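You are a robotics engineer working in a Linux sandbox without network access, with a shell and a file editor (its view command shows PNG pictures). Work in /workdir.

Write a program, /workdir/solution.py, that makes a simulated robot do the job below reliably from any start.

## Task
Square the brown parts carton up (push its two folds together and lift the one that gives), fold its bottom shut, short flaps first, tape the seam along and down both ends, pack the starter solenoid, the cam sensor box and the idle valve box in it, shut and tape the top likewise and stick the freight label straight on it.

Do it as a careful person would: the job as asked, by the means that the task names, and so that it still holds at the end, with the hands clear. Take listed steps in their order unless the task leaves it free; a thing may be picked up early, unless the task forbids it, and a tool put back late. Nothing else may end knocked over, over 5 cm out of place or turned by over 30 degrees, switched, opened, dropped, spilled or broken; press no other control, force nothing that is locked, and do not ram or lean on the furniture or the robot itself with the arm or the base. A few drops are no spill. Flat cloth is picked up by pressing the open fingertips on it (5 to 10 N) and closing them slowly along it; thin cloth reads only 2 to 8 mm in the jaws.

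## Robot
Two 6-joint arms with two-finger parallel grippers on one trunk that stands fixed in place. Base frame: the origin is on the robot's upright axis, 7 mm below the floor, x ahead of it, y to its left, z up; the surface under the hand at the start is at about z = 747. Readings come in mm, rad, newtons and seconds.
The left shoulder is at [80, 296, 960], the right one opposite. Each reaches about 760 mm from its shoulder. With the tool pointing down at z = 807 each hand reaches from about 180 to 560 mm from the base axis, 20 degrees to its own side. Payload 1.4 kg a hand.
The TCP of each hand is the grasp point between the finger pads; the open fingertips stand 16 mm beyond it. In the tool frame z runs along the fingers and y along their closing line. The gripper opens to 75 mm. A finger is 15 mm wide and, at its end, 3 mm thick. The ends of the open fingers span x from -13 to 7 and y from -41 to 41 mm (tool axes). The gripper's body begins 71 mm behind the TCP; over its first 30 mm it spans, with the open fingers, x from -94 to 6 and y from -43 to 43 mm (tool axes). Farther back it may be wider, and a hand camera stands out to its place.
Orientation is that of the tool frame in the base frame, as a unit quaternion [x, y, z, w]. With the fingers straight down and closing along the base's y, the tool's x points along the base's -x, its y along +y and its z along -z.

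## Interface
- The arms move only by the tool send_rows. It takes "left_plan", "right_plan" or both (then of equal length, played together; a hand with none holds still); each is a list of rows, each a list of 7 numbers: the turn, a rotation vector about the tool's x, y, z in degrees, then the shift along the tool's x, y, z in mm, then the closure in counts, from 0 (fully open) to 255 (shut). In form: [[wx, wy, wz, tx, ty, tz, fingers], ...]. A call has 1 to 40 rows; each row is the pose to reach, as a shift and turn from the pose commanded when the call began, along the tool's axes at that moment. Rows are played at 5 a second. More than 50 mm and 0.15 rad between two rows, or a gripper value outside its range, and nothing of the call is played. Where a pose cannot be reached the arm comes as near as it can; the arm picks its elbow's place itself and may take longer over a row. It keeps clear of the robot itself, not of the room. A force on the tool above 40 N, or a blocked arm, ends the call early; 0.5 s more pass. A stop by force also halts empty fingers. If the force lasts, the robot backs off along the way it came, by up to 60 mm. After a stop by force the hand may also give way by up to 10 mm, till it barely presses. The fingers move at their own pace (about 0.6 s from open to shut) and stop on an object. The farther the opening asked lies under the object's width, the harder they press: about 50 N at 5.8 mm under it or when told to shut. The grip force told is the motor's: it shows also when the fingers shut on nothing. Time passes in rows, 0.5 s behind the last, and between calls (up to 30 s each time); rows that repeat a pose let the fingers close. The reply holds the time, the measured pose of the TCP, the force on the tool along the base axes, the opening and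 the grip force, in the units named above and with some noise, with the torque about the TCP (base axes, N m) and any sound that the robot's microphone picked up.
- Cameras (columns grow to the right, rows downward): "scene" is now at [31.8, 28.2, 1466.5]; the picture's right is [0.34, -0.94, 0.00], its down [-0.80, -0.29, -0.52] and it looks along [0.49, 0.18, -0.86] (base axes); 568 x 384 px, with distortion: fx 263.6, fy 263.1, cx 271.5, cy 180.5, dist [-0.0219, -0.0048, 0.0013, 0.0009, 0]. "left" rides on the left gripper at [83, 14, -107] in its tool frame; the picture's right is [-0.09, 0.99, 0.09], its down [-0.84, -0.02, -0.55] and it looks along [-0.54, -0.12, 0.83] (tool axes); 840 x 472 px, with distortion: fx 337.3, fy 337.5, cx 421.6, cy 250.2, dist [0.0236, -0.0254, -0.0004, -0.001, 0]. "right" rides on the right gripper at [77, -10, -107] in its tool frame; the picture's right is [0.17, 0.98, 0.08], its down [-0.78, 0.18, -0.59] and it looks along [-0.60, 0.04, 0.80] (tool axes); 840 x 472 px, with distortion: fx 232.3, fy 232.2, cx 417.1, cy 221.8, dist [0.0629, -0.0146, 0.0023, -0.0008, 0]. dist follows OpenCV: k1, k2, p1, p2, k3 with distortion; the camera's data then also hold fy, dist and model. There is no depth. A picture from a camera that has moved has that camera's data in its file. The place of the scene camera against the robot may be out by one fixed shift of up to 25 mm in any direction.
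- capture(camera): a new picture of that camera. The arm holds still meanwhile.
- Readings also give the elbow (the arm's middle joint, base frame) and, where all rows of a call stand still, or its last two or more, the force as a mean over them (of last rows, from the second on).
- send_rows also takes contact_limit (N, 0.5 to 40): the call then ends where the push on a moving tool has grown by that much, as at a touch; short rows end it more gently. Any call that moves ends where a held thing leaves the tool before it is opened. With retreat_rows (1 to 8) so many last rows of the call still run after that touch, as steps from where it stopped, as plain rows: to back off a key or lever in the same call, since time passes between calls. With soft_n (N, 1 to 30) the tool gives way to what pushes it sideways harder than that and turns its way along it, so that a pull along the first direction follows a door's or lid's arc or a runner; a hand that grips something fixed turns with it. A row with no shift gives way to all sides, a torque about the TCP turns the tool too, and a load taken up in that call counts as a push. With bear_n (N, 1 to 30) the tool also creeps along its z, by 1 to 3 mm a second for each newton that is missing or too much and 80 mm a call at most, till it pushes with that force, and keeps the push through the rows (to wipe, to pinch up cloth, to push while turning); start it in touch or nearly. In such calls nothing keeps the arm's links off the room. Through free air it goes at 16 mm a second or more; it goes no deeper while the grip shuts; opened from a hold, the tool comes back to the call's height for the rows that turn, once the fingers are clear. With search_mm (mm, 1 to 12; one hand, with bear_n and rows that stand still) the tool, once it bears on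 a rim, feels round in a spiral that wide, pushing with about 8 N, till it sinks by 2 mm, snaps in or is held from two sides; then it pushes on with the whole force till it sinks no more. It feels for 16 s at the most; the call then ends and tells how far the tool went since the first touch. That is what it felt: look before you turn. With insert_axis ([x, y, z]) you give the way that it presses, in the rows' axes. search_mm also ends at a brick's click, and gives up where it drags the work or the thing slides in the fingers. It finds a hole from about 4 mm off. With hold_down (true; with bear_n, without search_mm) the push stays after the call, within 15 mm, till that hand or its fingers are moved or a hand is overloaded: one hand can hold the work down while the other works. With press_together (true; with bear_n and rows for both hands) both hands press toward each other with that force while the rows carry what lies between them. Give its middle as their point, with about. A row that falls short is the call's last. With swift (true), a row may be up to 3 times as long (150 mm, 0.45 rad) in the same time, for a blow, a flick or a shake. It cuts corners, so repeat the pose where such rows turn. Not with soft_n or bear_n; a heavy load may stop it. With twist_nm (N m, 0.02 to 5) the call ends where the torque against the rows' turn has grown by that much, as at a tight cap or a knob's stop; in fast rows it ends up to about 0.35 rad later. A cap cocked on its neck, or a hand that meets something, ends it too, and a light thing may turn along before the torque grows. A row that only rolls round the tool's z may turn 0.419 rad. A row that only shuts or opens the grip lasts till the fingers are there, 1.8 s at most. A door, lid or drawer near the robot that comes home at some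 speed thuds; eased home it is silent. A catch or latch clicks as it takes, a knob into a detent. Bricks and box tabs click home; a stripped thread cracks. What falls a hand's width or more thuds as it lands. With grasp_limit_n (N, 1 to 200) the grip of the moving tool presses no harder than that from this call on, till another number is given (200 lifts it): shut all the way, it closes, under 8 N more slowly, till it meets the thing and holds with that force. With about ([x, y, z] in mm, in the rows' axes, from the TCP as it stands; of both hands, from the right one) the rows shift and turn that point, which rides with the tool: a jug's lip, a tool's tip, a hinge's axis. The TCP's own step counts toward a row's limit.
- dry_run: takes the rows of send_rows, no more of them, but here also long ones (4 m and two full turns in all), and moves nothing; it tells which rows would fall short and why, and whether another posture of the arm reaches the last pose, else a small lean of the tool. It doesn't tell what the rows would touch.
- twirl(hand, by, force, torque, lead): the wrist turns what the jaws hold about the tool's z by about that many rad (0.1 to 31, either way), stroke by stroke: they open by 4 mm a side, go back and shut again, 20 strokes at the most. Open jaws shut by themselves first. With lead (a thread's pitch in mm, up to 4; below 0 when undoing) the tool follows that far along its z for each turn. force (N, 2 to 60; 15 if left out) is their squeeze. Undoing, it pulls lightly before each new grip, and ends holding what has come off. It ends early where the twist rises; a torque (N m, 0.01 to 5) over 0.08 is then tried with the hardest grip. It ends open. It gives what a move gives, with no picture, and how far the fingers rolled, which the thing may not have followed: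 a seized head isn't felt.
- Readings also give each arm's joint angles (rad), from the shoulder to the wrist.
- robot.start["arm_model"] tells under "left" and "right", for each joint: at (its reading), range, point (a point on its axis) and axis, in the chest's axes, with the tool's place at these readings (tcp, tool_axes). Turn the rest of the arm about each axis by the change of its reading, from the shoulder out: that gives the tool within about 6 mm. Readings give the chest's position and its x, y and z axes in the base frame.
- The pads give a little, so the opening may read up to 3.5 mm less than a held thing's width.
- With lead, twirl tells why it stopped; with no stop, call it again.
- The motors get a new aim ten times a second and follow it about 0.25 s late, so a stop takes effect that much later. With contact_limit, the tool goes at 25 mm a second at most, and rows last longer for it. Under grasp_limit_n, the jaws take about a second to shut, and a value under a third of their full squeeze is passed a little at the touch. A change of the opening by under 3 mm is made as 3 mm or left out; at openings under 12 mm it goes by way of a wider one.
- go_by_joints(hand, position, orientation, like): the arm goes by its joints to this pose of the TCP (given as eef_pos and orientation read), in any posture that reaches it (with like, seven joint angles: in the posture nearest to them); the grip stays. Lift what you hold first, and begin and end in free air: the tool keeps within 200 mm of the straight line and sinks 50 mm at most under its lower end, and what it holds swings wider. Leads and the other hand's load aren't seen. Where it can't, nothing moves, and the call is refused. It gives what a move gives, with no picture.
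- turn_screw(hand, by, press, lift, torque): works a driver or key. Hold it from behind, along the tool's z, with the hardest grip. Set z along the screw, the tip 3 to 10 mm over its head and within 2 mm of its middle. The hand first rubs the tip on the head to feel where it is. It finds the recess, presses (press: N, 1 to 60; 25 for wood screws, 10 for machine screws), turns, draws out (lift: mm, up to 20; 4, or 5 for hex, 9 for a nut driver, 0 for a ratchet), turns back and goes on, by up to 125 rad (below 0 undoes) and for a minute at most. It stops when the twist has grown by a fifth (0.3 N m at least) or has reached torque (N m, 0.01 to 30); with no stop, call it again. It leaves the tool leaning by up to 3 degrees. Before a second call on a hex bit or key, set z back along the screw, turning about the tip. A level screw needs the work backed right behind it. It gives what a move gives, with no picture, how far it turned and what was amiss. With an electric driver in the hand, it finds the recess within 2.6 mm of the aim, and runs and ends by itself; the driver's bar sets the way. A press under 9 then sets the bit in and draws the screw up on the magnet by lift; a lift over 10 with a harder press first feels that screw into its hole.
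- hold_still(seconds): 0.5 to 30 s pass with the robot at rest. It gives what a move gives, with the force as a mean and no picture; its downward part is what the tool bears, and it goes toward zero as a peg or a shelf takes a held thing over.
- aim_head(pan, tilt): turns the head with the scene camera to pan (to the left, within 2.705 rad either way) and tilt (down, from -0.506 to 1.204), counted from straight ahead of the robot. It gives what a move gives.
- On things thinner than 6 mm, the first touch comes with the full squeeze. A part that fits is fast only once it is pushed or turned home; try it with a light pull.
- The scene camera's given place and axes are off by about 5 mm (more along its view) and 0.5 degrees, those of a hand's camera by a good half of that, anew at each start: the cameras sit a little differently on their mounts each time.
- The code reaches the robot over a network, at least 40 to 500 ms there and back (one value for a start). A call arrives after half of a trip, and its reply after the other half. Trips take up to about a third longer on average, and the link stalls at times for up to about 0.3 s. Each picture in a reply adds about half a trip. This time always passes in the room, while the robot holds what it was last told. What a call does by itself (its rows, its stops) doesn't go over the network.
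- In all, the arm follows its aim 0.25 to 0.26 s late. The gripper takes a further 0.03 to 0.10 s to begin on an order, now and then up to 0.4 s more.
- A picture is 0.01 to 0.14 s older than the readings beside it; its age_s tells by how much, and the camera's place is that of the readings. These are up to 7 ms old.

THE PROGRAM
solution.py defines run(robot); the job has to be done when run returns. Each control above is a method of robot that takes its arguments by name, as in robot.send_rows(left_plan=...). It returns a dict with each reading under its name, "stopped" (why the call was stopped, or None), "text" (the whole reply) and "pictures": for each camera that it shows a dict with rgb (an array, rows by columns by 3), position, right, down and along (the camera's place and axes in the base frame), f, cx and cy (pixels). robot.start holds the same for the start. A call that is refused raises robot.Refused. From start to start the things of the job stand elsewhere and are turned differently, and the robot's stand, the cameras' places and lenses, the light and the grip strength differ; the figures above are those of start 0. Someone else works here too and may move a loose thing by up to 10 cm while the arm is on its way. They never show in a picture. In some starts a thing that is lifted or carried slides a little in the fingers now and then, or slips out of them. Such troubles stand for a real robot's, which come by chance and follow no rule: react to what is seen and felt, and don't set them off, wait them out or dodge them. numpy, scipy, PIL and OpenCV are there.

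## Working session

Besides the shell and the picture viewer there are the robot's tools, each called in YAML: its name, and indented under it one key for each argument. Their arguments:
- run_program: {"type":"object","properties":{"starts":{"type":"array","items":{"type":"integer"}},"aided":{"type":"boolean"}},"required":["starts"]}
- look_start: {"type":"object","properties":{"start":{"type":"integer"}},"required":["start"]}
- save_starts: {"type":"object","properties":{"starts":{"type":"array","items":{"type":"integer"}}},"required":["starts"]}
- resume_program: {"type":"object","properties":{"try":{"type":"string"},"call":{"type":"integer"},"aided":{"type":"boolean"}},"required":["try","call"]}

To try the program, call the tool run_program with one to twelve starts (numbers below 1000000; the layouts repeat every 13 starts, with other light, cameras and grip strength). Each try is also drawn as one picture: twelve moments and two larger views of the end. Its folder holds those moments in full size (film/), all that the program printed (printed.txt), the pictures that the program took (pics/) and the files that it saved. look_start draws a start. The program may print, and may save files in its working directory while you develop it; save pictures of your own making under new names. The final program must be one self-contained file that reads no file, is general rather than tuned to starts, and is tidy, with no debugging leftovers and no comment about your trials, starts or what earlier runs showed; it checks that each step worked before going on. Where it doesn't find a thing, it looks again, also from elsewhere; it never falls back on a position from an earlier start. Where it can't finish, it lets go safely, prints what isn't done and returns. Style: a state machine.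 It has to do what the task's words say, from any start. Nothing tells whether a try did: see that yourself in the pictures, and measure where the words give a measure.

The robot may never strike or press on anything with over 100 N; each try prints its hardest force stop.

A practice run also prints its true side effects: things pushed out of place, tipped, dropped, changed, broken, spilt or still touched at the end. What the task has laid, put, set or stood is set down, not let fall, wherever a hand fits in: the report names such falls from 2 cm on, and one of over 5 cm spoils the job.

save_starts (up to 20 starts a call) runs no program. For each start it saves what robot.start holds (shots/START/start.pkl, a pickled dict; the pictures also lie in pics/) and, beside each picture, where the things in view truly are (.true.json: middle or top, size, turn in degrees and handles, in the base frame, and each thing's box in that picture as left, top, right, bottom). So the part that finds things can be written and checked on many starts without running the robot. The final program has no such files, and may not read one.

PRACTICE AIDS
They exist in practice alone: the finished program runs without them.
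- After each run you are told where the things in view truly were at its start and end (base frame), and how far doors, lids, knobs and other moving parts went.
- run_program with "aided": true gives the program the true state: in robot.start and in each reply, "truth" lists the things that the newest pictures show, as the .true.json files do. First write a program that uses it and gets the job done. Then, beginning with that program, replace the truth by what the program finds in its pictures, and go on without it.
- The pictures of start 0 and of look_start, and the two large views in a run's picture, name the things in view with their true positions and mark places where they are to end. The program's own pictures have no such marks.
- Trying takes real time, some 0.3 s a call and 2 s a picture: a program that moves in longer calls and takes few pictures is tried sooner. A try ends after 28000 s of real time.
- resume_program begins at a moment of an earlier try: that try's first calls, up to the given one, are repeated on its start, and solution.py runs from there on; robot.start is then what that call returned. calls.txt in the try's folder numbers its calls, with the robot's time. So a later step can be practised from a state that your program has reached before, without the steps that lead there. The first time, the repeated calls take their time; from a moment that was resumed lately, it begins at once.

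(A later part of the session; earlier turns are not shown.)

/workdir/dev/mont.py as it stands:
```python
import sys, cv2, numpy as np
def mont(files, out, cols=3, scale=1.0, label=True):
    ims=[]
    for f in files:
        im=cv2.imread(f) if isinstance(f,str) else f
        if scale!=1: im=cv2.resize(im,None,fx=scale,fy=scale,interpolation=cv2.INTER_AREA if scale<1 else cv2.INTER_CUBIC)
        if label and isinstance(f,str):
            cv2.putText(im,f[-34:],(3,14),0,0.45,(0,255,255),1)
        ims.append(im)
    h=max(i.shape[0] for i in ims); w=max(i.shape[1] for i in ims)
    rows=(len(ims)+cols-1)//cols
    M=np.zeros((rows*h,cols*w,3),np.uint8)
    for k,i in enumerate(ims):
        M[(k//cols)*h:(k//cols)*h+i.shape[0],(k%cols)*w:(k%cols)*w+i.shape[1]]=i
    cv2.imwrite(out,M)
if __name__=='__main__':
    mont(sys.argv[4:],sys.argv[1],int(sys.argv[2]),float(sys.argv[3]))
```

View /tmp/m.jpg

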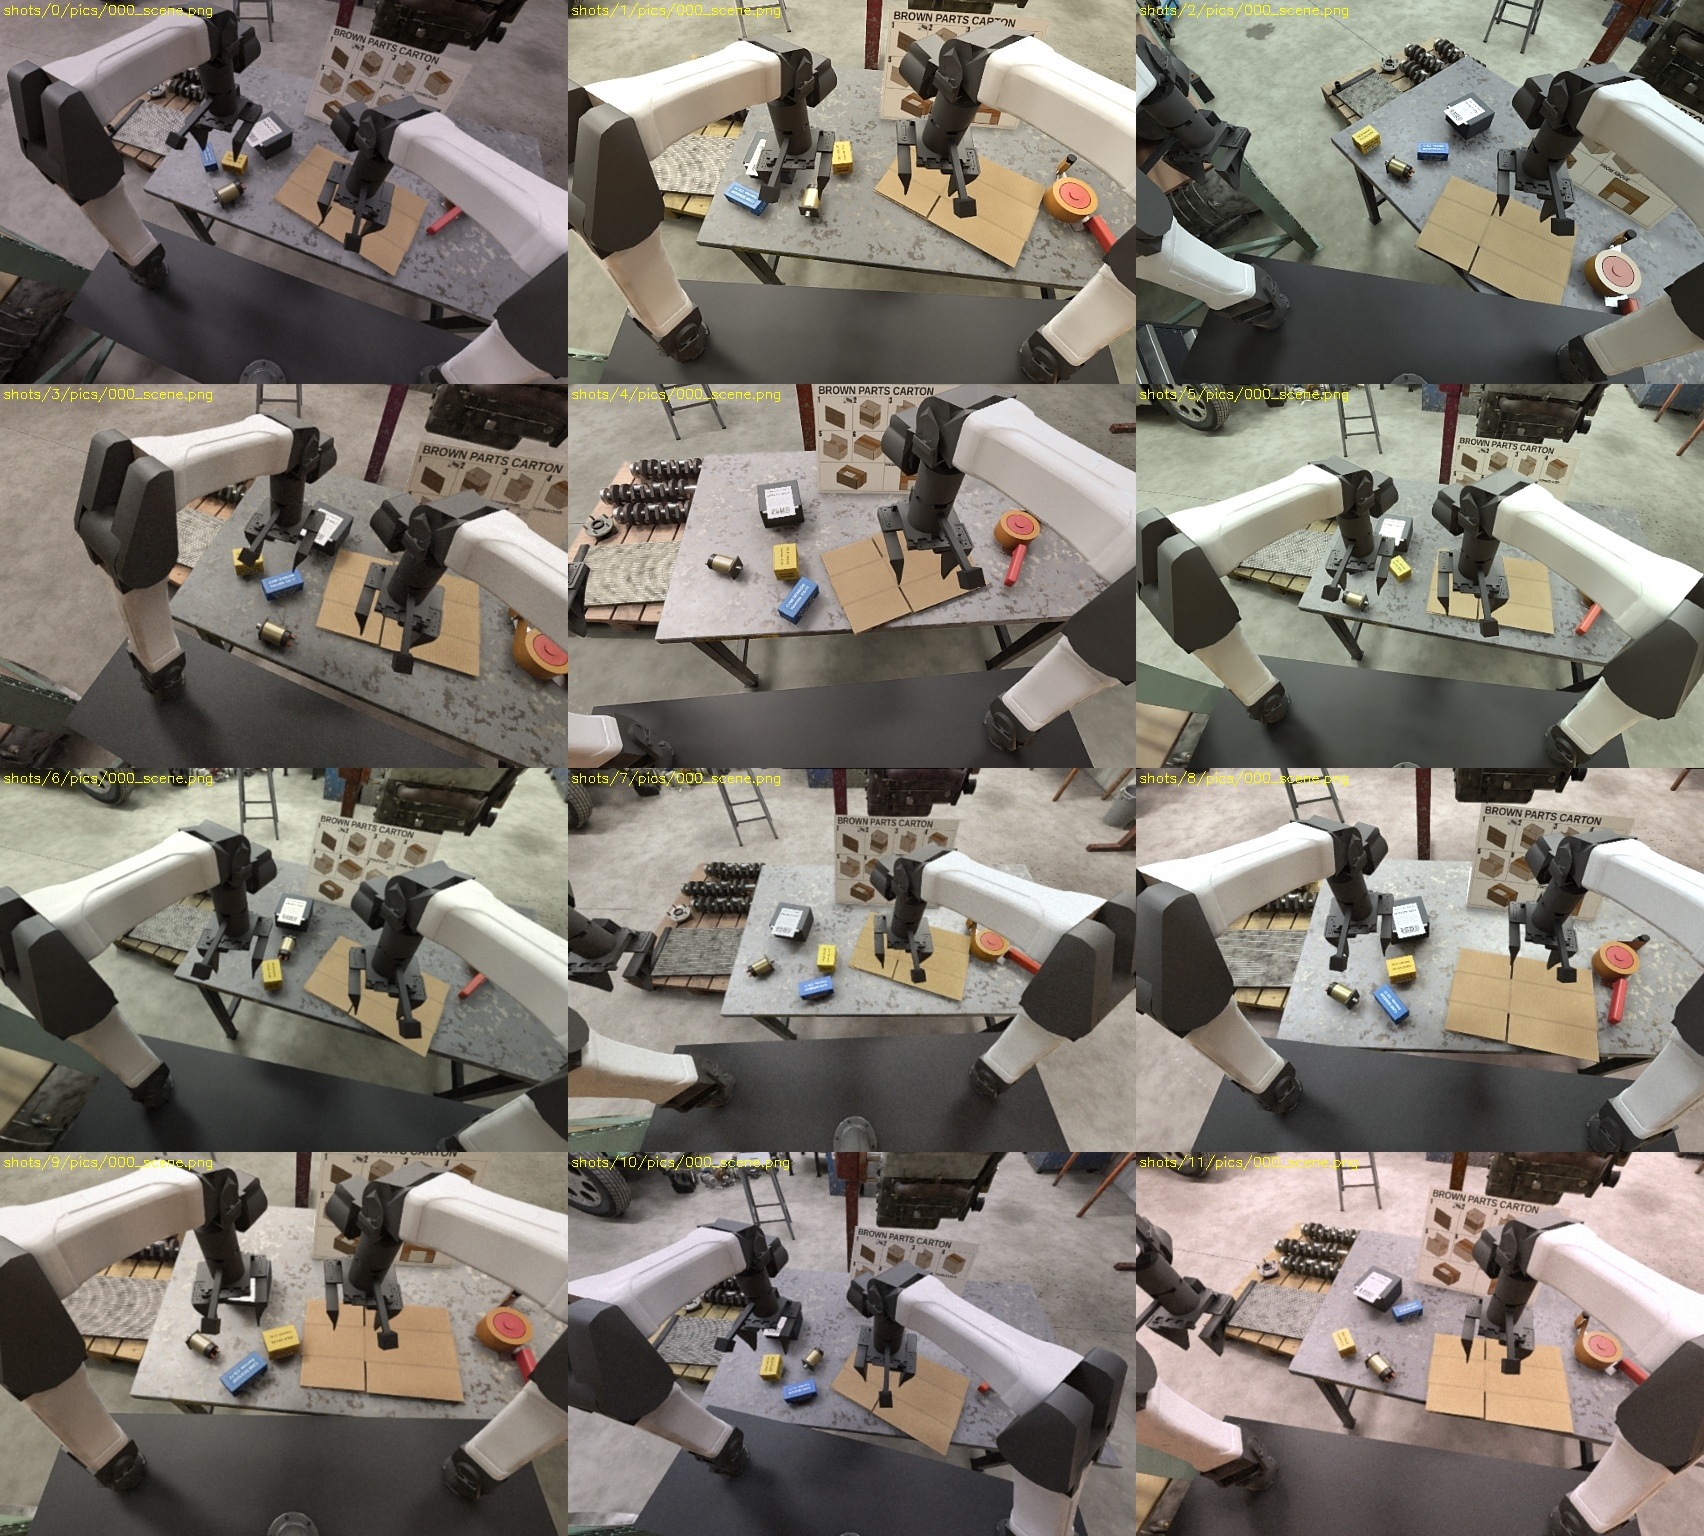

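```bash
cd /workdir; cat > dev/lib0.py <<'E'
import math
import numpy as np
import cv2
from scipy.spatial.transform import Rotation as Rot

def unit(v):
    v = np.asarray(v, float)
    return v / np.linalg.norm(v)

def pose(p, R):
    T = np.eye(4); T[:3, :3] = R; T[:3, 3] = p
    return T

def frame(z, y):
    z = unit(z); y = np.asarray(y, float); y = unit(y - z * (y @ z))
    return np.column_stack([np.cross(y, z), y, z])

def rot(axis, deg):
    return Rot.from_rotvec(unit(axis) * math.radians(deg)).as_matrix()
E
cat > dev/e1.py <<'E'
def run(robot):
    import time
    def go(h,p,R):
        t=time.time()
        try:
            r=robot.go_by_joints(hand=h,position=list(map(float,p)),orientation=Rot.from_matrix(R).as_quat().tolist())
            print('GO',h,p,time.time()-t); print(r['text']); print([k for k in r], list(r['pictures']))
        except robot.Refused as e:
            print('refused',h,p,e)
    def cap(c):
        t=time.time(); r=robot.capture(camera=c); print('cap',time.time()-t); return r
    print([a for a in dir(robot) if not a.startswith('_')])
    go('left',[250,520,1000],frame([0,0,-1],[0,1,0]))
    go('right',[150,-580,1000],frame([0,0,-1],[0,1,0]))
    r=robot.aim_head(pan=0,tilt=1.0); print(r['text'], list(r['pictures']))
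    r=cap('scene'); print(r['text'])
    for t in r['truth']: print(t)
    r=robot.send_rows(left_plan=[[0,0,0,-20,0,0,0],[0,0,0,-40,0,0,0]]); print(r['text'],list(r['pictures']))
    r=robot.dry_run(left_plan=[[0,0,0,-200,0,0,0],[0,0,0,-800,0,0,0]]); print(r)
    # leaflet
    go('left',[620,20,930],frame([1,-0.5,-0.75],[0.5,1,0]))
    cap('left')
    go('left',[470,200,860],frame([0.2,-0.1,-1],[0.3,1,0]))
    cap('left')
    go('left',[250,520,1000],frame([0,0,-1],[0,1,0]))
    go('right',[450,-464,880],frame([0,0,-1],[0,1,0]))
    cap('right')
    go('right',[540,-480,850],frame([0,0,-1],[0,1,0]))
    cap('right')
    go('right',[540,-480,850],frame([0,0,-1],[1,0,0]))
    cap('right')
    go('right',[540,-480,850],frame([0,0,-1],[-1,0,0]))
    cap('right')
E
cat dev/lib0.py dev/e1.py > solution.py
```

```text
(no output)
```

run_program:
  starts: [8]
  aided: true

```text
start 8: the program ran to its end; ended at 15 s after 19 calls; force stops 0; side effects: none; picture: runs/003_start8/film.png
truly, at the start (base frame, mm): brown parts carton middle [378.0, -123.0, 734.0], turned -96.0 degrees; starter solenoid middle [320.0, 281.0, 756.0], turned 68.0 degrees; brown parts carton inside top [334.0, -118.0, 816.0], turned -96.0 degrees; cam sensor box middle [309.0, 148.0, 752.0], turned 46.0 degrees; idle valve box middle [412.0, 137.0, 757.0], turned 110.0 degrees; freight label middle [549.0, 137.0, 808.0], turned -69.0 degrees; brown parts carton left wall middle [382.0, -88.0, 741.0], turned to 2.0 degrees (shut 90.0, open 0.0); brown parts carton front bottom flap middle [287.0, -113.0, 734.0], turned to 0.0 degrees (shut 90.0, open 0.0); brown parts carton left bottom flap middle [295.0, -79.0, 741.0], turned to 0.0 degrees (shut 90.0, open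 0.0); brown parts carton back wall middle [362.0, -282.0, 744.0], turned to 178.0 degrees (shut 90.0, open 0.0); brown parts carton front top flap middle [469.0, -132.0, 734.0], turned to 0.0 degrees (shut 90.0, open 0.0); brown parts carton left top flap middle [469.0, -97.0, 741.0], turned to 0.0 degrees (shut 90.0, open 0.0); brown parts carton back bottom flap middle [271.0, -272.0, 744.0], turned to 0.0 degrees (shut 90.0, open 0.0); brown parts carton back top flap middle [453.0, -291.0, 744.0], turned to 0.0 degrees (shut 90.0, open 0.0); label feeder middle [574.0, 146.0, 770.0], turned -69.0 degrees; red tape gun middle [470.0, -464.0, 761.0], turned -20.0 degrees
truly, at the end (base frame, mm): brown parts carton middle [378.0, -123.0, 734.0], turned -96.0 degrees; starter solenoid middle [320.0, 281.0, 756.0], turned 68.0 degrees; brown parts carton inside top [334.0, -118.0, 816.0], turned -96.0 degrees; cam sensor box middle [309.0, 148.0, 752.0], turned 46.0 degrees; idle valve box middle [412.0, 137.0, 757.0], turned 110.0 degrees; freight label middle [549.0, 137.0, 808.0], turned -69.0 degrees; red tape gun middle [470.0, -464.0, 761.0], turned -20.0 degrees; brown parts carton right top flap middle [445.0, -325.0, 737.0], turned to -0.0 degrees (shut 90.0, open 0.0); brown parts carton back top flap middle [453.0, -291.0, 744.0], turned to 0.0 degrees (shut 90.0, open 0.0); brown parts carton right wall middle [358.0, -317.0, 737.0], turned to 2.0 degrees (shut 90.0, open 0.0); brown parts carton back wall middle [362.0, -282.0, 744.0], turned to 178.0 degrees (shut 90.0, open 0.0); leaflet middle [776.0, -247.0, 865.0], turned -92.0 degrees; brown parts carton right bottom flap middle [271.0, -308.0, 737.0], turned to -0.0 degrees (shut 90.0, open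 0.0); brown parts carton back bottom flap middle [271.0, -272.0, 744.0], turned to 0.0 degrees (shut 90.0, open 0.0); brown parts carton front top flap middle [469.0, -132.0, 734.0], turned to 0.0 degrees (shut 90.0, open 0.0); brown parts carton left top flap middle [469.0, -97.0, 741.0], turned to 0.0 degrees (shut 90.0, open 0.0)
truly, parts that move: brown parts carton left wall turns from 90 (shut) to 0 (open) degrees: 2 at the start, 2 to 2 on the way, 2 at the end; brown parts carton front bottom flap turns from 90 (shut) to 0 (open) degrees: 0 at the start, 0 to 0 on the way, 0 at the end; brown parts carton left bottom flap turns from 90 (shut) to 0 (open) degrees: 0 at the start, 0 to 0 on the way, 0 at the end; brown parts carton back wall turns from 90 (shut) to 0 (open) degrees: 178 at the start, 178 to 178 on the way, 178 at the end; brown parts carton front top flap turns from 90 (shut) to 0 (open) degrees: 0 at the start, 0 to 0 on the way, 0 at the end; brown parts carton left top flap turns from 90 (shut) to 0 (open) degrees: 0 at the start, 0 to 0 on the way, 0 at the end; brown parts carton back bottom flap turns from 90 (shut) to 0 (open) degrees: 0 at the start, 0 to 0 on the way, 0 at the end; brown parts carton back top flap turns from 90 (shut) to 0 (open) degrees: 0 at the start, 0 to 0 on the way, 0 at the end
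eef_pos: [249.5, 520.8, 998.2]
left_orientation: [0.0, 1.0, 0.001, -0.004]
left_ft_force: [0.0, 0.1, -1.1]
left_moment: [0.02, 0.02, -0.05]
left_opening: 75.1
left_grip_force: 0.0
left_joint angles: [-0.752, 0.195, 0.0, 1.539, 1.412, 1.58, -0.752]
left_elbow: [112.1, 349.0, 1219.0]
right_eef_pos: [455.7, -461.8, 884.3]
right_orientation: [-0.006, 1.0, -0.004, 0.009]
right_ft_force: [-0.7, 0.5, -0.8]
right_moment: [0.06, -0.01, 0.06]
right_opening: 75.1
right_grip_force: 0.0
right_joint angles: [-0.351, 0.813, 0.0, 1.059, 1.248, 1.573, -0.363]
right_elbow: [259.1, -373.0, 1141.0]
chest position: [0.0, -0.0, 960.2]
chest axes: [[1.0, 0.0002, 0.0], [-0.0002, 1.0, 0.0], [0.0, 0.0, 1.0]]
head pan, tilt: [0.0, 1.002]
['stopped', 'text', 'clock', 'left_eef_pos', 'left_orientation', 'left_ft_force', 'left_moment', 'left_opening', 'left_grip_force', 'left_joint angles', 'left_elbow', 'right_eef_pos', 'right_orientation', 'right_ft_force', 'right_moment', 'right_opening', 'right_grip_force', 'right_joint angles', 'right_elbow', 'chest position', 'chest axes', 'head pan, tilt', 'truth', 'pictures'] []
cap 0.8217728137969971
refused right [540, -480, 850] it found no way there; nothing moved
cap 0.7454581260681152
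refused right [540, -480, 850] it found no way there; nothing moved
cap 0.679405689239502
GO right [540, -480, 850] 0.8241021633148193
clock: 14.5
left_eef_pos: [249.6, 520.6, 998.2]
left_orientation: [0.001, 1.0, 0.001, -0.004]
left_ft_force: [0.7, 0.2, -0.5]
left_moment: [0.0, 0.01, 0.05]
left_opening: 75.1
left_grip_force: 0.1
left_joint angles: [-0.752, 0.195, 0.0, 1.539, 1.412, 1.58, -0.752]
left_elbow: [112.1, 349.0, 1219.0]
right_eef_pos: [539.0, -480.8, 851.8]
right_orientation: [-0.705, 0.709, -0.001, 0.001]
right_ft_force: [-2.6, 0.8, -0.6]
right_moment: [0.0, 0.02, -0.05]
right_opening: 75.1
right_grip_force: 0.1
right_joint angles: [-0.278, 1.026, 0.0, 0.803, 1.311, 1.571, -1.843]
right_elbow: [296.0, -367.0, 1097.0]
chest position: [-0.1, -0.0, 960.2]
chest axes: [[1.0, 0.0, 0.0], [0.0, 1.0, 0.0], [0.0, 0.0, 1.0]]
head pan, tilt: [0.0, 1.002]
['stopped', 'text', 'clock', 'left_eef_pos', 'left_orientation', 'left_ft_force', 'left_moment', 'left_opening', 'left_grip_force', 'left_joint angles', 'left_elbow', 'right_eef_pos', 'right_orientation', 'right_ft_force', 'right_moment', 'right_opening', 'right_grip_force', 'right_joint angles', 'right_elbow', 'chest position', 'chest axes', 'head pan, tilt', 'truth', 'pictures'] []
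cap 0.8533408641815186
```

```bash
cd /workdir; ls runs/003_start8 runs/003_start8/*/; cat runs/003_start8/calls.txt; grep -v -E "^(left_|right_|chest|head|\{'name|\['stopped)" runs/003_start8/printed.txt | cut -c1-900; grep -E "^\{'name" runs/003_start8/printed.txt | grep -v -E "flap|wall"; grep "^\['stopped" runs/003_start8/printed.txt | sed 's/.*pictures//'; grep -n "head pan" runs/003_start8/printed.txt | grep -v stopped
```

```text
runs/003_start8:
calls.txt
film
film.png
pics
printed.txt
solution.py

runs/003_start8/film/:
00_0s.png
01_0s.png
02_5s.png
03_5s.png
04_5s.png
05_5s.png
06_11s.png
07_11s.png
08_11s.png
09_11s.png
10_15s.png
11_15s.png

runs/003_start8/pics/:
000_left.json
000_left.png
000_right.json
000_right.png
000_scene.json
000_scene.png
004_scene.json
004_scene.png
008_left.json
008_left.png
010_left.json
010_left.png
014_right.json
014_right.png
016_right.json
016_right.png
018_right.json
018_right.png
020_right.json
020_right.png
1 1.5 s go_by_joints
2 3.4 s go_by_joints
3 4.6 s aim_head
4 4.7 s capture
5 5.9 s send_rows
6 6.0 s dry_run
7 7.6 s go_by_joints
8 7.8 s capture
9 9.0 s go_by_joints
10 9.2 s capture
11 10.8 s go_by_joints
12 12.1 s go_by_joints
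13 12.2 s capture
14 12.7 s capture
15 13.0 s capture
16 14.5 s go_by_joints
17 14.6 s capture
['Refused', 'start']
GO left [250, 520, 1000] 1.0710573196411133
clock: 1.5
GO right [150, -580, 1000] 1.281449556350708
clock: 3.4
clock: 4.6
cap 0.6302499771118164
taken
clock: 5.9
left joints allow a turn about the tool's z of: [1.396, -2.793]
{'stopped': None, 'text': 'left hand would fall short: row 1, 2 (row 1: joint 4 at its end (1 is at the shoulder); short by 141.0 mm and 0.0 rad; no clear posture reaches the last pose from here)', 'left hand would fall short': 'row 1, 2 (row 1: joint 4 at its end (1 is at the shoulder); short by 141.0 mm and 0.0 rad; no clear posture reaches the last pose from here)', 'truth': [{'name': 'brown parts carton', 'centre': [378.0, -123.0, 734.0], 'size': [230.0, 101.0, 4.0], 'yaw': -96.0, 'tilt': 0, 'foot_top_z': [732.0, 736.0]}, {'name': 'starter solenoid', 'centre': [320.0, 281.0, 756.0], 'size': [97.0, 50.0, 46.0], 'yaw': 68.0, 'tilt': 0, 'foot_top_z': [733.0, 779.0]}, {'name': 'brown parts carton inside', 'top': [334.0, -118.0, 816.0], 'size': [218.0, 148.0], 'yaw': -96.0}, {'name': 'cam sensor box', 'centre': [309.0, 148.0, 752.0], 'size': [98.0, 44.0, 39.0], 'yaw': 46.0, 'tilt': 0, 'fo
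GO left [620, 20, 930] 0.945864200592041
clock: 7.6
cap 1.1454367637634277
GO left [470, 200, 860] 0.6811742782592773
clock: 9.0
cap 0.8814489841461182
GO left [250, 520, 1000] 0.936176061630249
clock: 10.8
GO right [450, -464, 880] 0.9614057540893555
clock: 12.1
cap 0.8217728137969971
refused right [540, -480, 850] it found no way there; nothing moved
cap 0.7454581260681152
refused right [540, -480, 850] it found no way there; nothing moved
cap 0.679405689239502
GO right [540, -480, 850] 0.8241021633148193
clock: 14.5
cap 0.8533408641815186
{'name': 'brown parts carton', 'centre': [378.0, -123.0, 734.0], 'size': [230.0, 101.0, 4.0], 'yaw': -96.0, 'tilt': 0, 'foot_top_z': [732.0, 736.0]}
{'name': 'starter solenoid', 'centre': [320.0, 281.0, 756.0], 'size': [97.0, 50.0, 46.0], 'yaw': 68.0, 'tilt': 0, 'foot_top_z': [733.0, 779.0]}
{'name': 'brown parts carton inside', 'top': [334.0, -118.0, 816.0], 'size': [218.0, 148.0], 'yaw': -96.0}
{'name': 'cam sensor box', 'centre': [309.0, 148.0, 752.0], 'size': [98.0, 44.0, 39.0], 'yaw': 46.0, 'tilt': 0, 'foot_top_z': [732.0, 772.0]}
{'name': 'idle valve box', 'centre': [412.0, 137.0, 757.0], 'size': [74.0, 54.0, 49.0], 'yaw': 110.0, 'tilt': 0, 'foot_top_z': [732.0, 782.0]}
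{'name': 'freight label', 'centre': [549.0, 137.0, 808.0], 'size': [76.0, 114.0, 0.0], 'yaw': -69.0, 'tilt': 0, 'foot_top_z': [807.0, 808.0]}
{'name': 'red tape gun', 'centre': [470.0, -464.0, 761.0], 'size': [307.0, 125.0, 58.0], 'yaw': -20.0, 'tilt': 0, 'foot_top_z': [732.0, 790.0], 'handles': [[377.0, -448.0, 761.0]]}
'] []
'] []
'] []
'] []
'] []
'] []
'] []
22:head pan, tilt: [0.124, 1.045]
44:head pan, tilt: [0.124, 1.045]
65:head pan, tilt: [0.0, 1.002] []
96:head pan, tilt: [0.0, 1.002] []
118:head pan, tilt: [0.0, 1.002]
141:head pan, tilt: [0.0, 1.002]
164:head pan, tilt: [0.0, 1.002]
186:head pan, tilt: [0.0, 1.002]
213:head pan, tilt: [0.0, 1.002]
```

View /workdir/runs/003_start8/film.png

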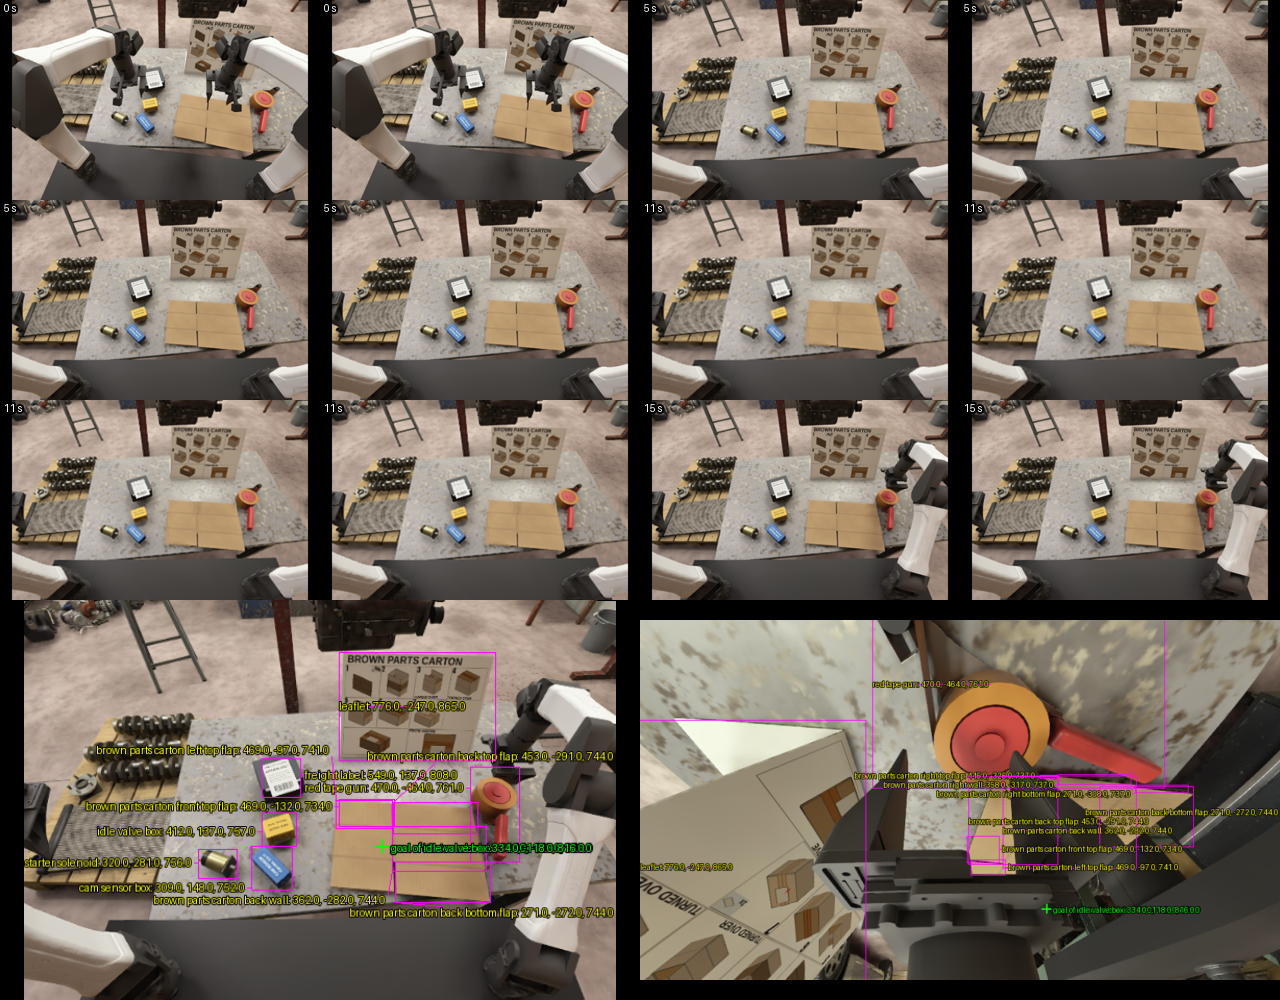

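```bash
cd /workdir; python3 - <<'E'
import cv2
d='runs/003_start8/pics/'
im=cv2.imread(d+'008_left.png')[::-1,::-1]
cv2.imwrite('/tmp/a.jpg',cv2.resize(im,None,fx=1.6,fy=1.6,interpolation=cv2.INTER_CUBIC))
E
python3 dev/mont.py /tmp/m.jpg 2 1 runs/003_start8/pics/{010_left,014_right,020_right,004_scene}.png
```

```text
(no output)
```

View /tmp/a.jpg

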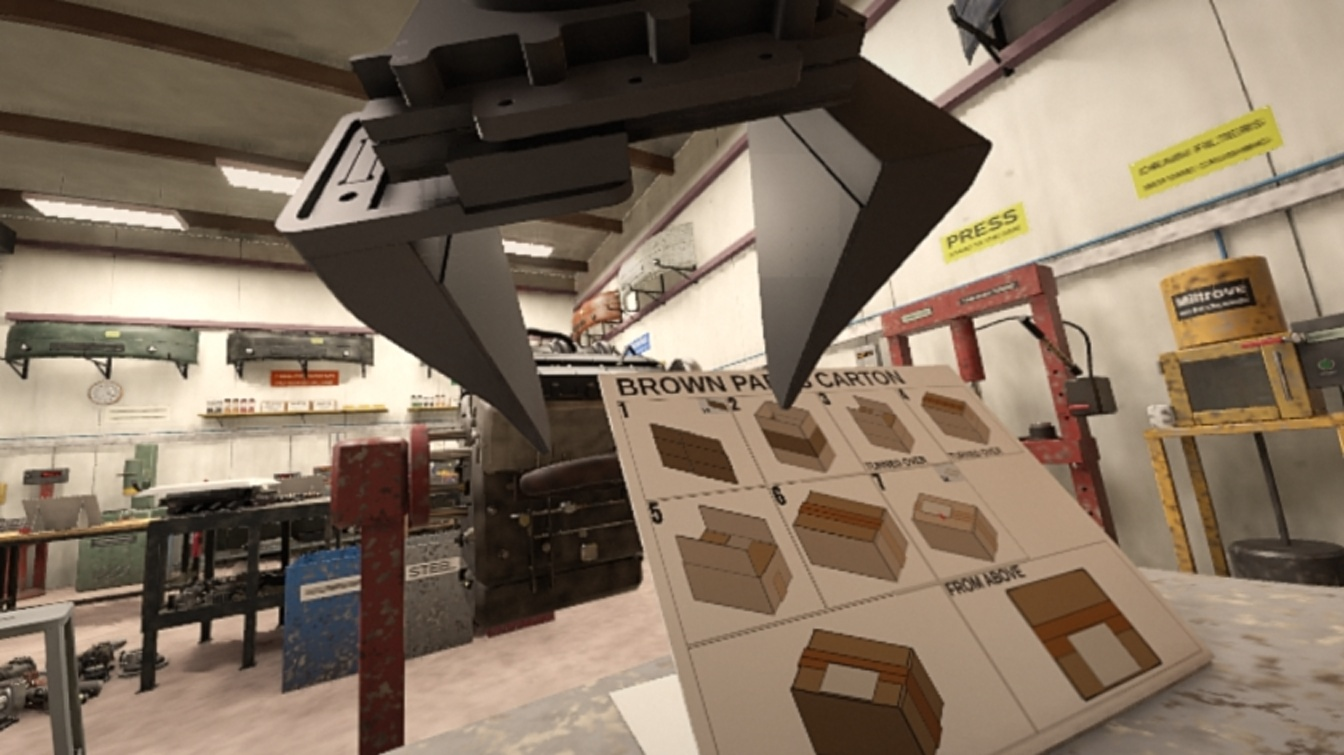

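View /tmp/m.jpg

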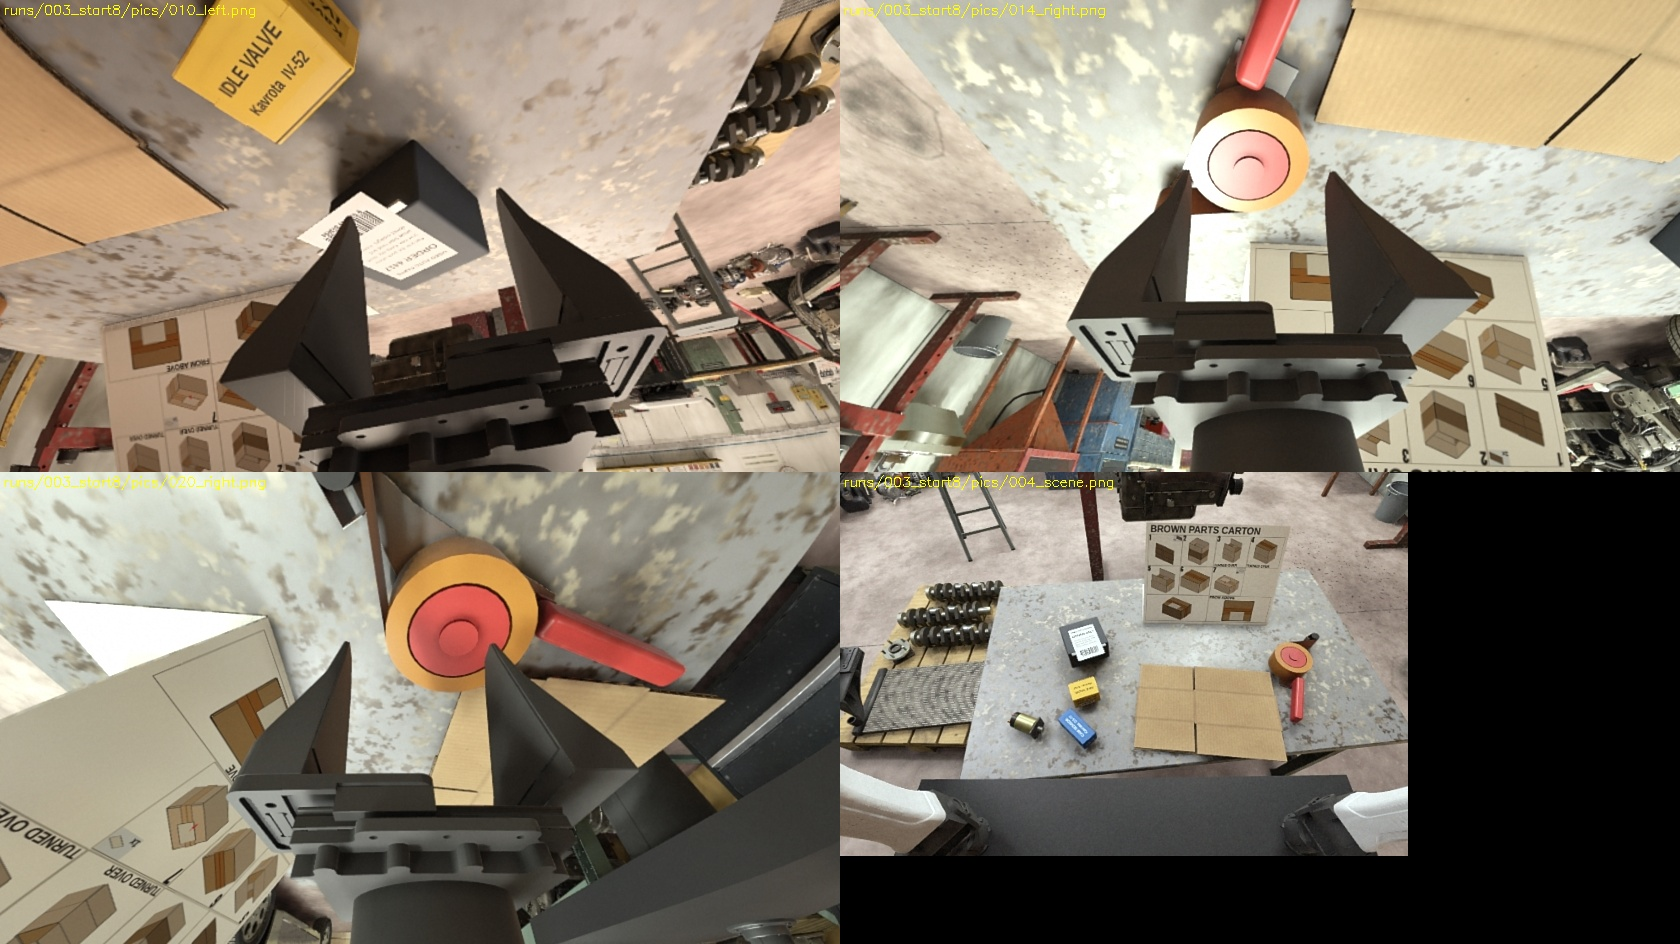

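```bash
cd /workdir; cat > dev/fitkin.py <<'E'
import pickle, numpy as np
from scipy.spatial.transform import Rotation as Rot
np.set_printoptions(precision=2,suppress=True)
acc={'left':[],'right':[]}
for s in range(13):
    d=pickle.load(open(f'shots/{s}/start.pkl','rb'))
    for h in acc:
        m=d['arm_model'][h]
        q0=np.array([0,0,0,np.pi/2,np.pi/2,np.pi/2,0])
        P=np.array(m['point']+[m['tcp']]);A=np.array(m['axis']+m['tool_axes'])
        for j in [0,1,3,4,5,6]:
            R=Rot.from_rotvec(A[j]/np.linalg.norm(A[j])*(q0[j]-m['at'][j])).as_matrix()
            P[j+1:]=(P[j+1:]-P[j])@R.T+P[j]; A[j+1:]=A[j+1:]@R.T
        acc[h].append(np.vstack([P,A*100]))
    print(d['chest position'],[ (round(p['f']),p['rgb'].shape[:2]) for p in d['pictures'].values()], d['pictures']['scene']['position'],d['head pan, tilt'])
    for h in acc:
        R=Rot.from_quat(d[h+'_orientation']).as_matrix(); p=d['pictures'][h]
        print('    ',h,R.T@(p['position']-d[h+'_eef_pos']),R.T@p['along'],R.T@p['right'],d[h+'_eef_pos'])
for h in acc:
    a=np.array(acc[h]); print(h); print(np.hstack([a.mean(0),a.std(0)]))
E
python3 dev/fitkin.py
```

```text
[0.1, -0.1, 960.2] [(264, (384, 568)), (232, (472, 840)), (337, (472, 840))] [  31.8   28.2 1466.5] [0.347, 1.028]
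     left [  82.56   14.1  -106.18] [-0.54 -0.12  0.83] [-0.09  0.99  0.09] [320.3, 232.1, 1014.5]
     right [  76.66  -10.82 -106.59] [-0.6   0.04  0.8 ] [0.17 0.98 0.08] [267.1, -51.2, 965.6]
[-0.1, -0.1, 960.0] [(310, (384, 568)), (194, (472, 840)), (241, (472, 840))] [  37.5    5.1 1467.4] [0.061, 1.016]
     left [  77.23    8.53 -105.75] [-0.66 -0.04  0.75] [-0.06  1.    0.01] [309.9, 122.2, 957.1]
     right [  86.49   -3.33 -107.01] [-0.58  0.07  0.81] [ 0.08  1.   -0.03] [311.2, -116.8, 996.5]
[0.0, -0.1, 960.0] [(266, (384, 568)), (220, (472, 840)), (241, (472, 840))] [  32.9   13.1 1463.9] [0.164, 1.058]
     left [  81.99    3.37 -105.23] [-0.65 -0.1   0.75] [-0.11  0.99  0.03] [267.6, 453.1, 991.0]
     right [  80.36   -3.79 -111.07] [-0.62  0.13  0.78] [ 0.12  0.99 -0.07] [293.2, -160.5, 991.2]
[0.1, 0.0, 960.2] [(306, (384, 568)), (340, (472, 840)), (226, (472, 840))] [  30.3   34.8 1467.6] [0.428, 1.014]
     left [  85.93    3.   -106.96] [-0.58 -0.11  0.81] [-0.14  0.99  0.03] [340.8, 198.0, 966.3]
     right [  83.22  -13.54 -105.34] [-0.62  0.12  0.78] [ 0.11  0.99 -0.07] [270.9, -36.3, 965.7]
[-0.0, -0.1, 959.8] [(308, (384, 568)), (313, (472, 840)), (199, (472, 840))] [  35.9   -7.5 1466. ] [-0.091, 1.033]
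     left [  80.79   10.53 -105.22] [-0.54  0.01  0.84] [ 0.02  1.   -0.  ] [267.9, 455.7, 966.4]
     right [  86.94  -14.01 -109.46] [-0.62  0.06  0.78] [ 0.03  1.   -0.05] [289.4, -167.2, 1027.2]
[-0.0, 0.0, 960.1] [(258, (384, 568)), (225, (472, 840)), (312, (472, 840))] [  39.8   10.6 1470.1] [0.124, 0.984]
     left [  85.89    6.64 -106.73] [-0.65 -0.08  0.75] [-0.16  0.99 -0.03] [302.8, 140.6, 984.7]
     right [  76.22   -6.19 -105.25] [-0.65  0.12  0.75] [ 0.18  0.98 -0.01] [261.3, -80.1, 1008.3]
[-0.1, -0.1, 960.0] [(260, (384, 568)), (222, (472, 840)), (241, (472, 840))] [  40.8   16.9 1472.1] [0.192, 0.962]
     left [  80.32    7.88 -109.95] [-0.62 -0.06  0.78] [-0.18  0.98 -0.06] [286.8, 170.3, 1019.1]
     right [  84.16   -4.26 -106.49] [-0.67  0.03  0.74] [0.05 1.   0.01] [252.6, -102.8, 1016.3]
[-0.0, 0.2, 960.1] [(230, (384, 568)), (281, (472, 840)), (270, (472, 840))] [  33.1   -2.7 1463.3] [-0.033, 1.066]
     left [  83.37   13.29 -109.85] [-0.55 -0.08  0.83] [-0.17  0.99 -0.02] [261.4, 465.5, 1002.1]
     right [  81.67  -13.19 -110.43] [-0.56  0.    0.83] [0.07 1.   0.04] [310.1, -121.1, 968.1]
[-0.1, -0.0, 960.2] [(283, (384, 568)), (258, (472, 840)), (273, (472, 840))] [  34.5   10.  1465. ] [0.124, 1.045]
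     left [  80.     11.08 -105.52] [-0.62 -0.01  0.78] [-0.15  0.98 -0.1 ] [342.8, 194.9, 952.1]
     right [  81.53  -14.67 -104.7 ] [-0.68  0.04  0.74] [ 0.03  1.   -0.03] [357.9, -162.4, 950.2]
[-0.0, -0.1, 959.8] [(300, (384, 568)), (234, (472, 840)), (192, (472, 840))] [  31.3    1.2 1461.6] [0.016, 1.087]
     left [  76.4    11.84 -106.29] [-0.66 -0.1   0.75] [-0.06  1.    0.08] [312.3, 111.3, 971.1]
     right [  86.14   -9.07 -111.42] [-0.59  0.04  0.8 ] [0.11 0.99 0.03] [308.9, -120.9, 970.5]
[-0.1, -0.1, 960.1] [(229, (384, 568)), (299, (472, 840)), (235, (472, 840))] [  39.6   19.4 1471.5] [0.223, 0.969]
     left [  84.78   14.09 -107.07] [-0.57 -0.05  0.82] [-0.08  1.    0.01] [288.8, 270.0, 999.3]
     right [  78.13   -9.02 -106.58] [-0.66  0.12  0.74] [ 0.13  0.99 -0.04] [272.4, 2.8, 981.1]
[-0.1, -0.0, 960.0] [(272, (384, 568)), (227, (472, 840)), (220, (472, 840))] [  36.5   12.4 1467.1] [0.148, 1.019]
     left [  84.75   10.26 -108.03] [-0.54 -0.08  0.84] [-0.1   0.99  0.03] [262.3, 463.8, 985.1]
     right [  84.11  -11.96 -109.27] [-0.54  0.05  0.84] [ 0.01  1.   -0.05] [312.7, -116.7, 989.5]
[0.1, 0.1, 959.8] [(243, (384, 568)), (262, (472, 840)), (272, (472, 840))] [  32.9   -2.6 1463.1] [-0.033, 1.068]
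     left [  77.13    8.94 -107.27] [-0.67 -0.03  0.74] [-0.01  1.    0.04] [346.0, 187.8, 963.7]
     right [  87.02  -10.28 -111.55] [-0.55  0.02  0.84] [0.07 1.   0.02] [258.3, -86.8, 1024.2]
left
[[  60.    300.    -40.9     0.      0.      0.  ]
 [  80.02  299.98   -0.      0.03    0.02    0.  ]
 [  80.02  299.98   -0.      0.03    0.02    0.  ]
 [  80.    299.98  264.      0.03    0.03    0.03]
 [ 324.98  299.99  324.      0.03    0.03    0.03]
 [ 364.52  299.99  249.98    0.03    0.02    0.04]
 [ 325.01  299.98  214.7     0.03    0.03    0.03]
 [ 281.01  300.     83.7     0.03    0.03    0.03]
 [   0.      0.   -100.      0.      0.      0.  ]
 [   0.    100.      0.      0.      0.      0.  ]
 [   0.      0.      0.      0.      0.      0.  ]
 [   0.    100.      0.      0.      0.      0.  ]
 [   0.    100.      0.      0.      0.      0.  ]
 [ 100.     -0.     -0.      0.      0.01    0.01]
 [   0.      0.    100.      0.01    0.01    0.  ]
 [-100.      0.      0.      0.      0.01    0.01]
 [   0.    100.     -0.      0.01    0.      0.01]
 [  -0.     -0.   -100.      0.01    0.01    0.  ]]
right
[[  60.   -300.    -40.9     0.      0.      0.  ]
 [  80.02 -299.97   -0.      0.02    0.03    0.  ]
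 [  80.02 -299.97   -0.      0.02    0.03    0.  ]
 [  80.   -299.97  263.99    0.03    0.02    0.02]
 [ 325.02 -299.97  324.      0.04    0.03    0.03]
 [ 364.49 -299.99  249.98    0.03    0.03    0.04]
 [ 325.01 -299.99  214.69    0.03    0.03    0.03]
 [ 281.01 -299.99   83.69    0.03    0.03    0.03]
 [   0.      0.    100.      0.      0.      0.  ]
 [  -0.    100.      0.      0.01    0.      0.  ]
 [   0.      0.      0.      0.      0.      0.  ]
 [  -0.    100.      0.      0.01    0.      0.  ]
 [  -0.    100.     -0.      0.01    0.      0.  ]
 [-100.     -0.      0.      0.      0.      0.01]
 [  -0.      0.   -100.      0.01    0.01    0.  ]
 [-100.     -0.      0.      0.      0.01    0.01]
 [  -0.    100.      0.      0.01    0.      0.01]
 [  -0.      0.   -100.      0.01    0.01    0.  ]]
```

```bash
cd /workdir; cat > dev/lib0.py <<'E'
import math
import numpy as np
import cv2
from scipy.spatial.transform import Rotation as Rot

UP = np.array([0.0, 0.0, 1.0])
HANDS = ("left", "right")
SIDE = {"left": 1.0, "right": -1.0}
JOINT_LO = np.array([-2.58309, -1.53589, 0.03491, -1.53589, 0.03491, -2.05949])
JOINT_HI = np.array([3.01942, 2.05949, 3.05433, 1.53589, 3.10669, 2.05949])
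SHOULDER_Z, UPPER, FORE, FORE_BEND = 960.0, 264.0, math.hypot(245, 60), math.atan2(60, 245)
WRIST, TOOL_Z, TOOL_X = 74.0, 166.3, 44.0


def vec(*a):
    return np.array(a, float)


def unit(v):
    v = np.asarray(v, float)
    return v / np.linalg.norm(v)


def pose(p, R=None):
    T = np.eye(4)
    if R is not None:
        T[:3, :3] = R
    T[:3, 3] = p
    return T


def frame(z, y):
    z = unit(z)
    y = np.asarray(y, float)
    y = unit(y - z * (y @ z))
    return np.column_stack([np.cross(y, z), y, z])


def rot(axis, deg):
    return Rot.from_rotvec(unit(axis) * math.radians(deg)).as_matrix()


def inv(T):
    return pose(-T[:3, :3].T @ T[:3, 3], T[:3, :3].T)


def apply(T, p):
    return np.asarray(p, float) @ T[:3, :3].T + T[:3, 3]


def rotvec(R):
    return Rot.from_matrix(R).as_rotvec()


def blend(A, B, s):
    turn = Rot.from_rotvec(s * rotvec(A[:3, :3].T @ B[:3, :3])).as_matrix()
    return pose(A[:3, 3] + s * (B[:3, 3] - A[:3, 3]), A[:3, :3] @ turn)


def _rx(a):
    c, s = math.cos(a), math.sin(a)
    return np.array([[1, 0, 0], [0, c, -s], [0, s, c]])


def _ry(a):
    c, s = math.cos(a), math.sin(a)
    return np.array([[c, 0, s], [0, 1, 0], [-s, 0, c]])


def _rz(a):
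    c, s = math.cos(a), math.sin(a)
    return np.array([[c, -s, 0], [s, c, 0], [0, 0, 1]])


def links(hand, q):
    """Shoulder, elbow, the two wrist points and the tool's pose at joint angles q."""
    s = SIDE[hand]
    R = _rz(-s * q[0])
    shoulder = vec(60, 300 * s, SHOULDER_Z) + R @ vec(20, 0, 0)
    R = R @ _ry(q[1])
    elbow = shoulder + R @ vec(0, 0, UPPER)
    R = R @ _ry(q[2] - math.pi / 2)
    pitch = elbow + R @ vec(245, 0, 60)
    R = R @ _ry(q[3] - math.pi / 2)
    wrist = pitch + R @ vec(0, 0, -WRIST)
    R = R @ _rx(s * (q[4] - math.pi / 2)) @ _rz(s * q[5]) @ np.diag([-1.0, 1.0, -1.0])
    return shoulder, elbow, pitch, wrist, pose(wrist + R @ vec(TOOL_X, 0, TOOL_Z), R)


def fk(hand, q):
    return links(hand, q)[4]


def ik(hand, T):
    """Joint angles for a tool pose, and how far (rad) they stay inside their ranges."""
    s = SIDE[hand]
    R = T[:3, :3]
    w = T[:3, 3] - R @ vec(TOOL_X, 0, TOOL_Z) - vec(60, 300 * s, SHOULDER_Z)
    az = math.atan2(w[1], w[0])
    M = _rz(-az) @ R
    z = M[:, 2]
    pitch = math.atan2(-z[0], -z[2])
    side = math.asin(max(-1.0, min(1.0, z[1])))
    N = (_ry(pitch) @ _rx(side)).T @ M
    roll = math.atan2(-N[0, 1], N[1, 1])
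    r = math.hypot(w[0], w[1]) - 20 + WRIST * math.sin(pitch)
    h = w[2] + WRIST * math.cos(pitch)
    d = math.hypot(r, h)
    c = (d * d - UPPER ** 2 - FORE ** 2) / (2 * UPPER * FORE)
    bend = math.acos(max(-1.0, min(1.0, c)))
    q2 = math.atan2(r, h) - math.atan2(FORE * math.sin(bend), UPPER + FORE * math.cos(bend))
    q3 = bend + FORE_BEND
    q = vec(-s * az, q2, q3, pitch + math.pi - q2 - q3, math.pi / 2 + s * side, s * roll)
    margin = min(np.min(q - JOINT_LO), np.min(JOINT_HI - q), (UPPER + FORE - 4 - d) / 100)
    return q, margin


def joints_of(reading, hand):
    q = reading[hand + "_joint angles"]
    return vec(q[0], q[1], *q[3:])


def pose_of(reading, hand):
    return pose(reading[hand + "_eef_pos"], Rot.from_quat(reading[hand + "_orientation"]).as_matrix())
E
cat > /tmp/t.py <<'E'
exec(open('dev/lib0.py').read())
import pickle
np.set_printoptions(precision=3,suppress=True)
for s in range(3):
    d=pickle.load(open(f'shots/{s}/start.pkl','rb'))
    for h in HANDS:
        T=pose_of(d,h); print(ik(h,T),joints_of(d,h))
rng=np.random.default_rng(0); m=0
for i in range(500):
    q=rng.uniform([-1,0,.4,-1.4,.2,-2],[1,1.2,1.8,1.4,2.9,2])
    for h in HANDS:
        m=max(m,abs(ik(h,fk(h,q))[0]-q).max())
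print(m)
E
python3 /tmp/t.py; ls runs/003_start8/film; python3 -c "
import cv2; print(cv2.imread('runs/003_start8/film/11_15s.png').shape)"
```

```text
(array([0.223, 0.159, 1.516, 1.466, 1.577, 0.225]), np.float64(0.0698821909021361)) [0.222 0.159 1.517 1.466 1.576 0.223]
(array([0.778, 0.315, 1.518, 1.311, 1.564, 0.776]), np.float64(0.22520718414058205)) [0.778 0.314 1.517 1.311 1.564 0.777]
(array([0.541, 0.269, 1.609, 1.256, 1.563, 0.537]), np.float64(0.27954777381954843)) [0.541 0.269 1.609 1.257 1.564 0.538]
(array([0.557, 0.307, 1.406, 1.442, 1.574, 0.553]), np.float64(0.09348119046549086)) [0.559 0.307 1.405 1.443 1.574 0.553]
(array([-0.54 ,  0.077,  1.702,  1.354,  1.582, -0.541]), np.float64(0.1818781842402637)) [-0.539  0.077  1.702  1.354  1.581 -0.539]
(array([0.462, 0.138, 1.632, 1.363, 1.564, 0.462]), np.float64(0.17294091346777218)) [0.463 0.14  1.632 1.365 1.566 0.464]
6.283185307179588
00_0s.png
01_0s.png
02_5s.png
03_5s.png
04_5s.png
05_5s.png
06_11s.png
07_11s.png
08_11s.png
09_11s.png
10_15s.png
11_15s.png
(400, 640, 3)
```

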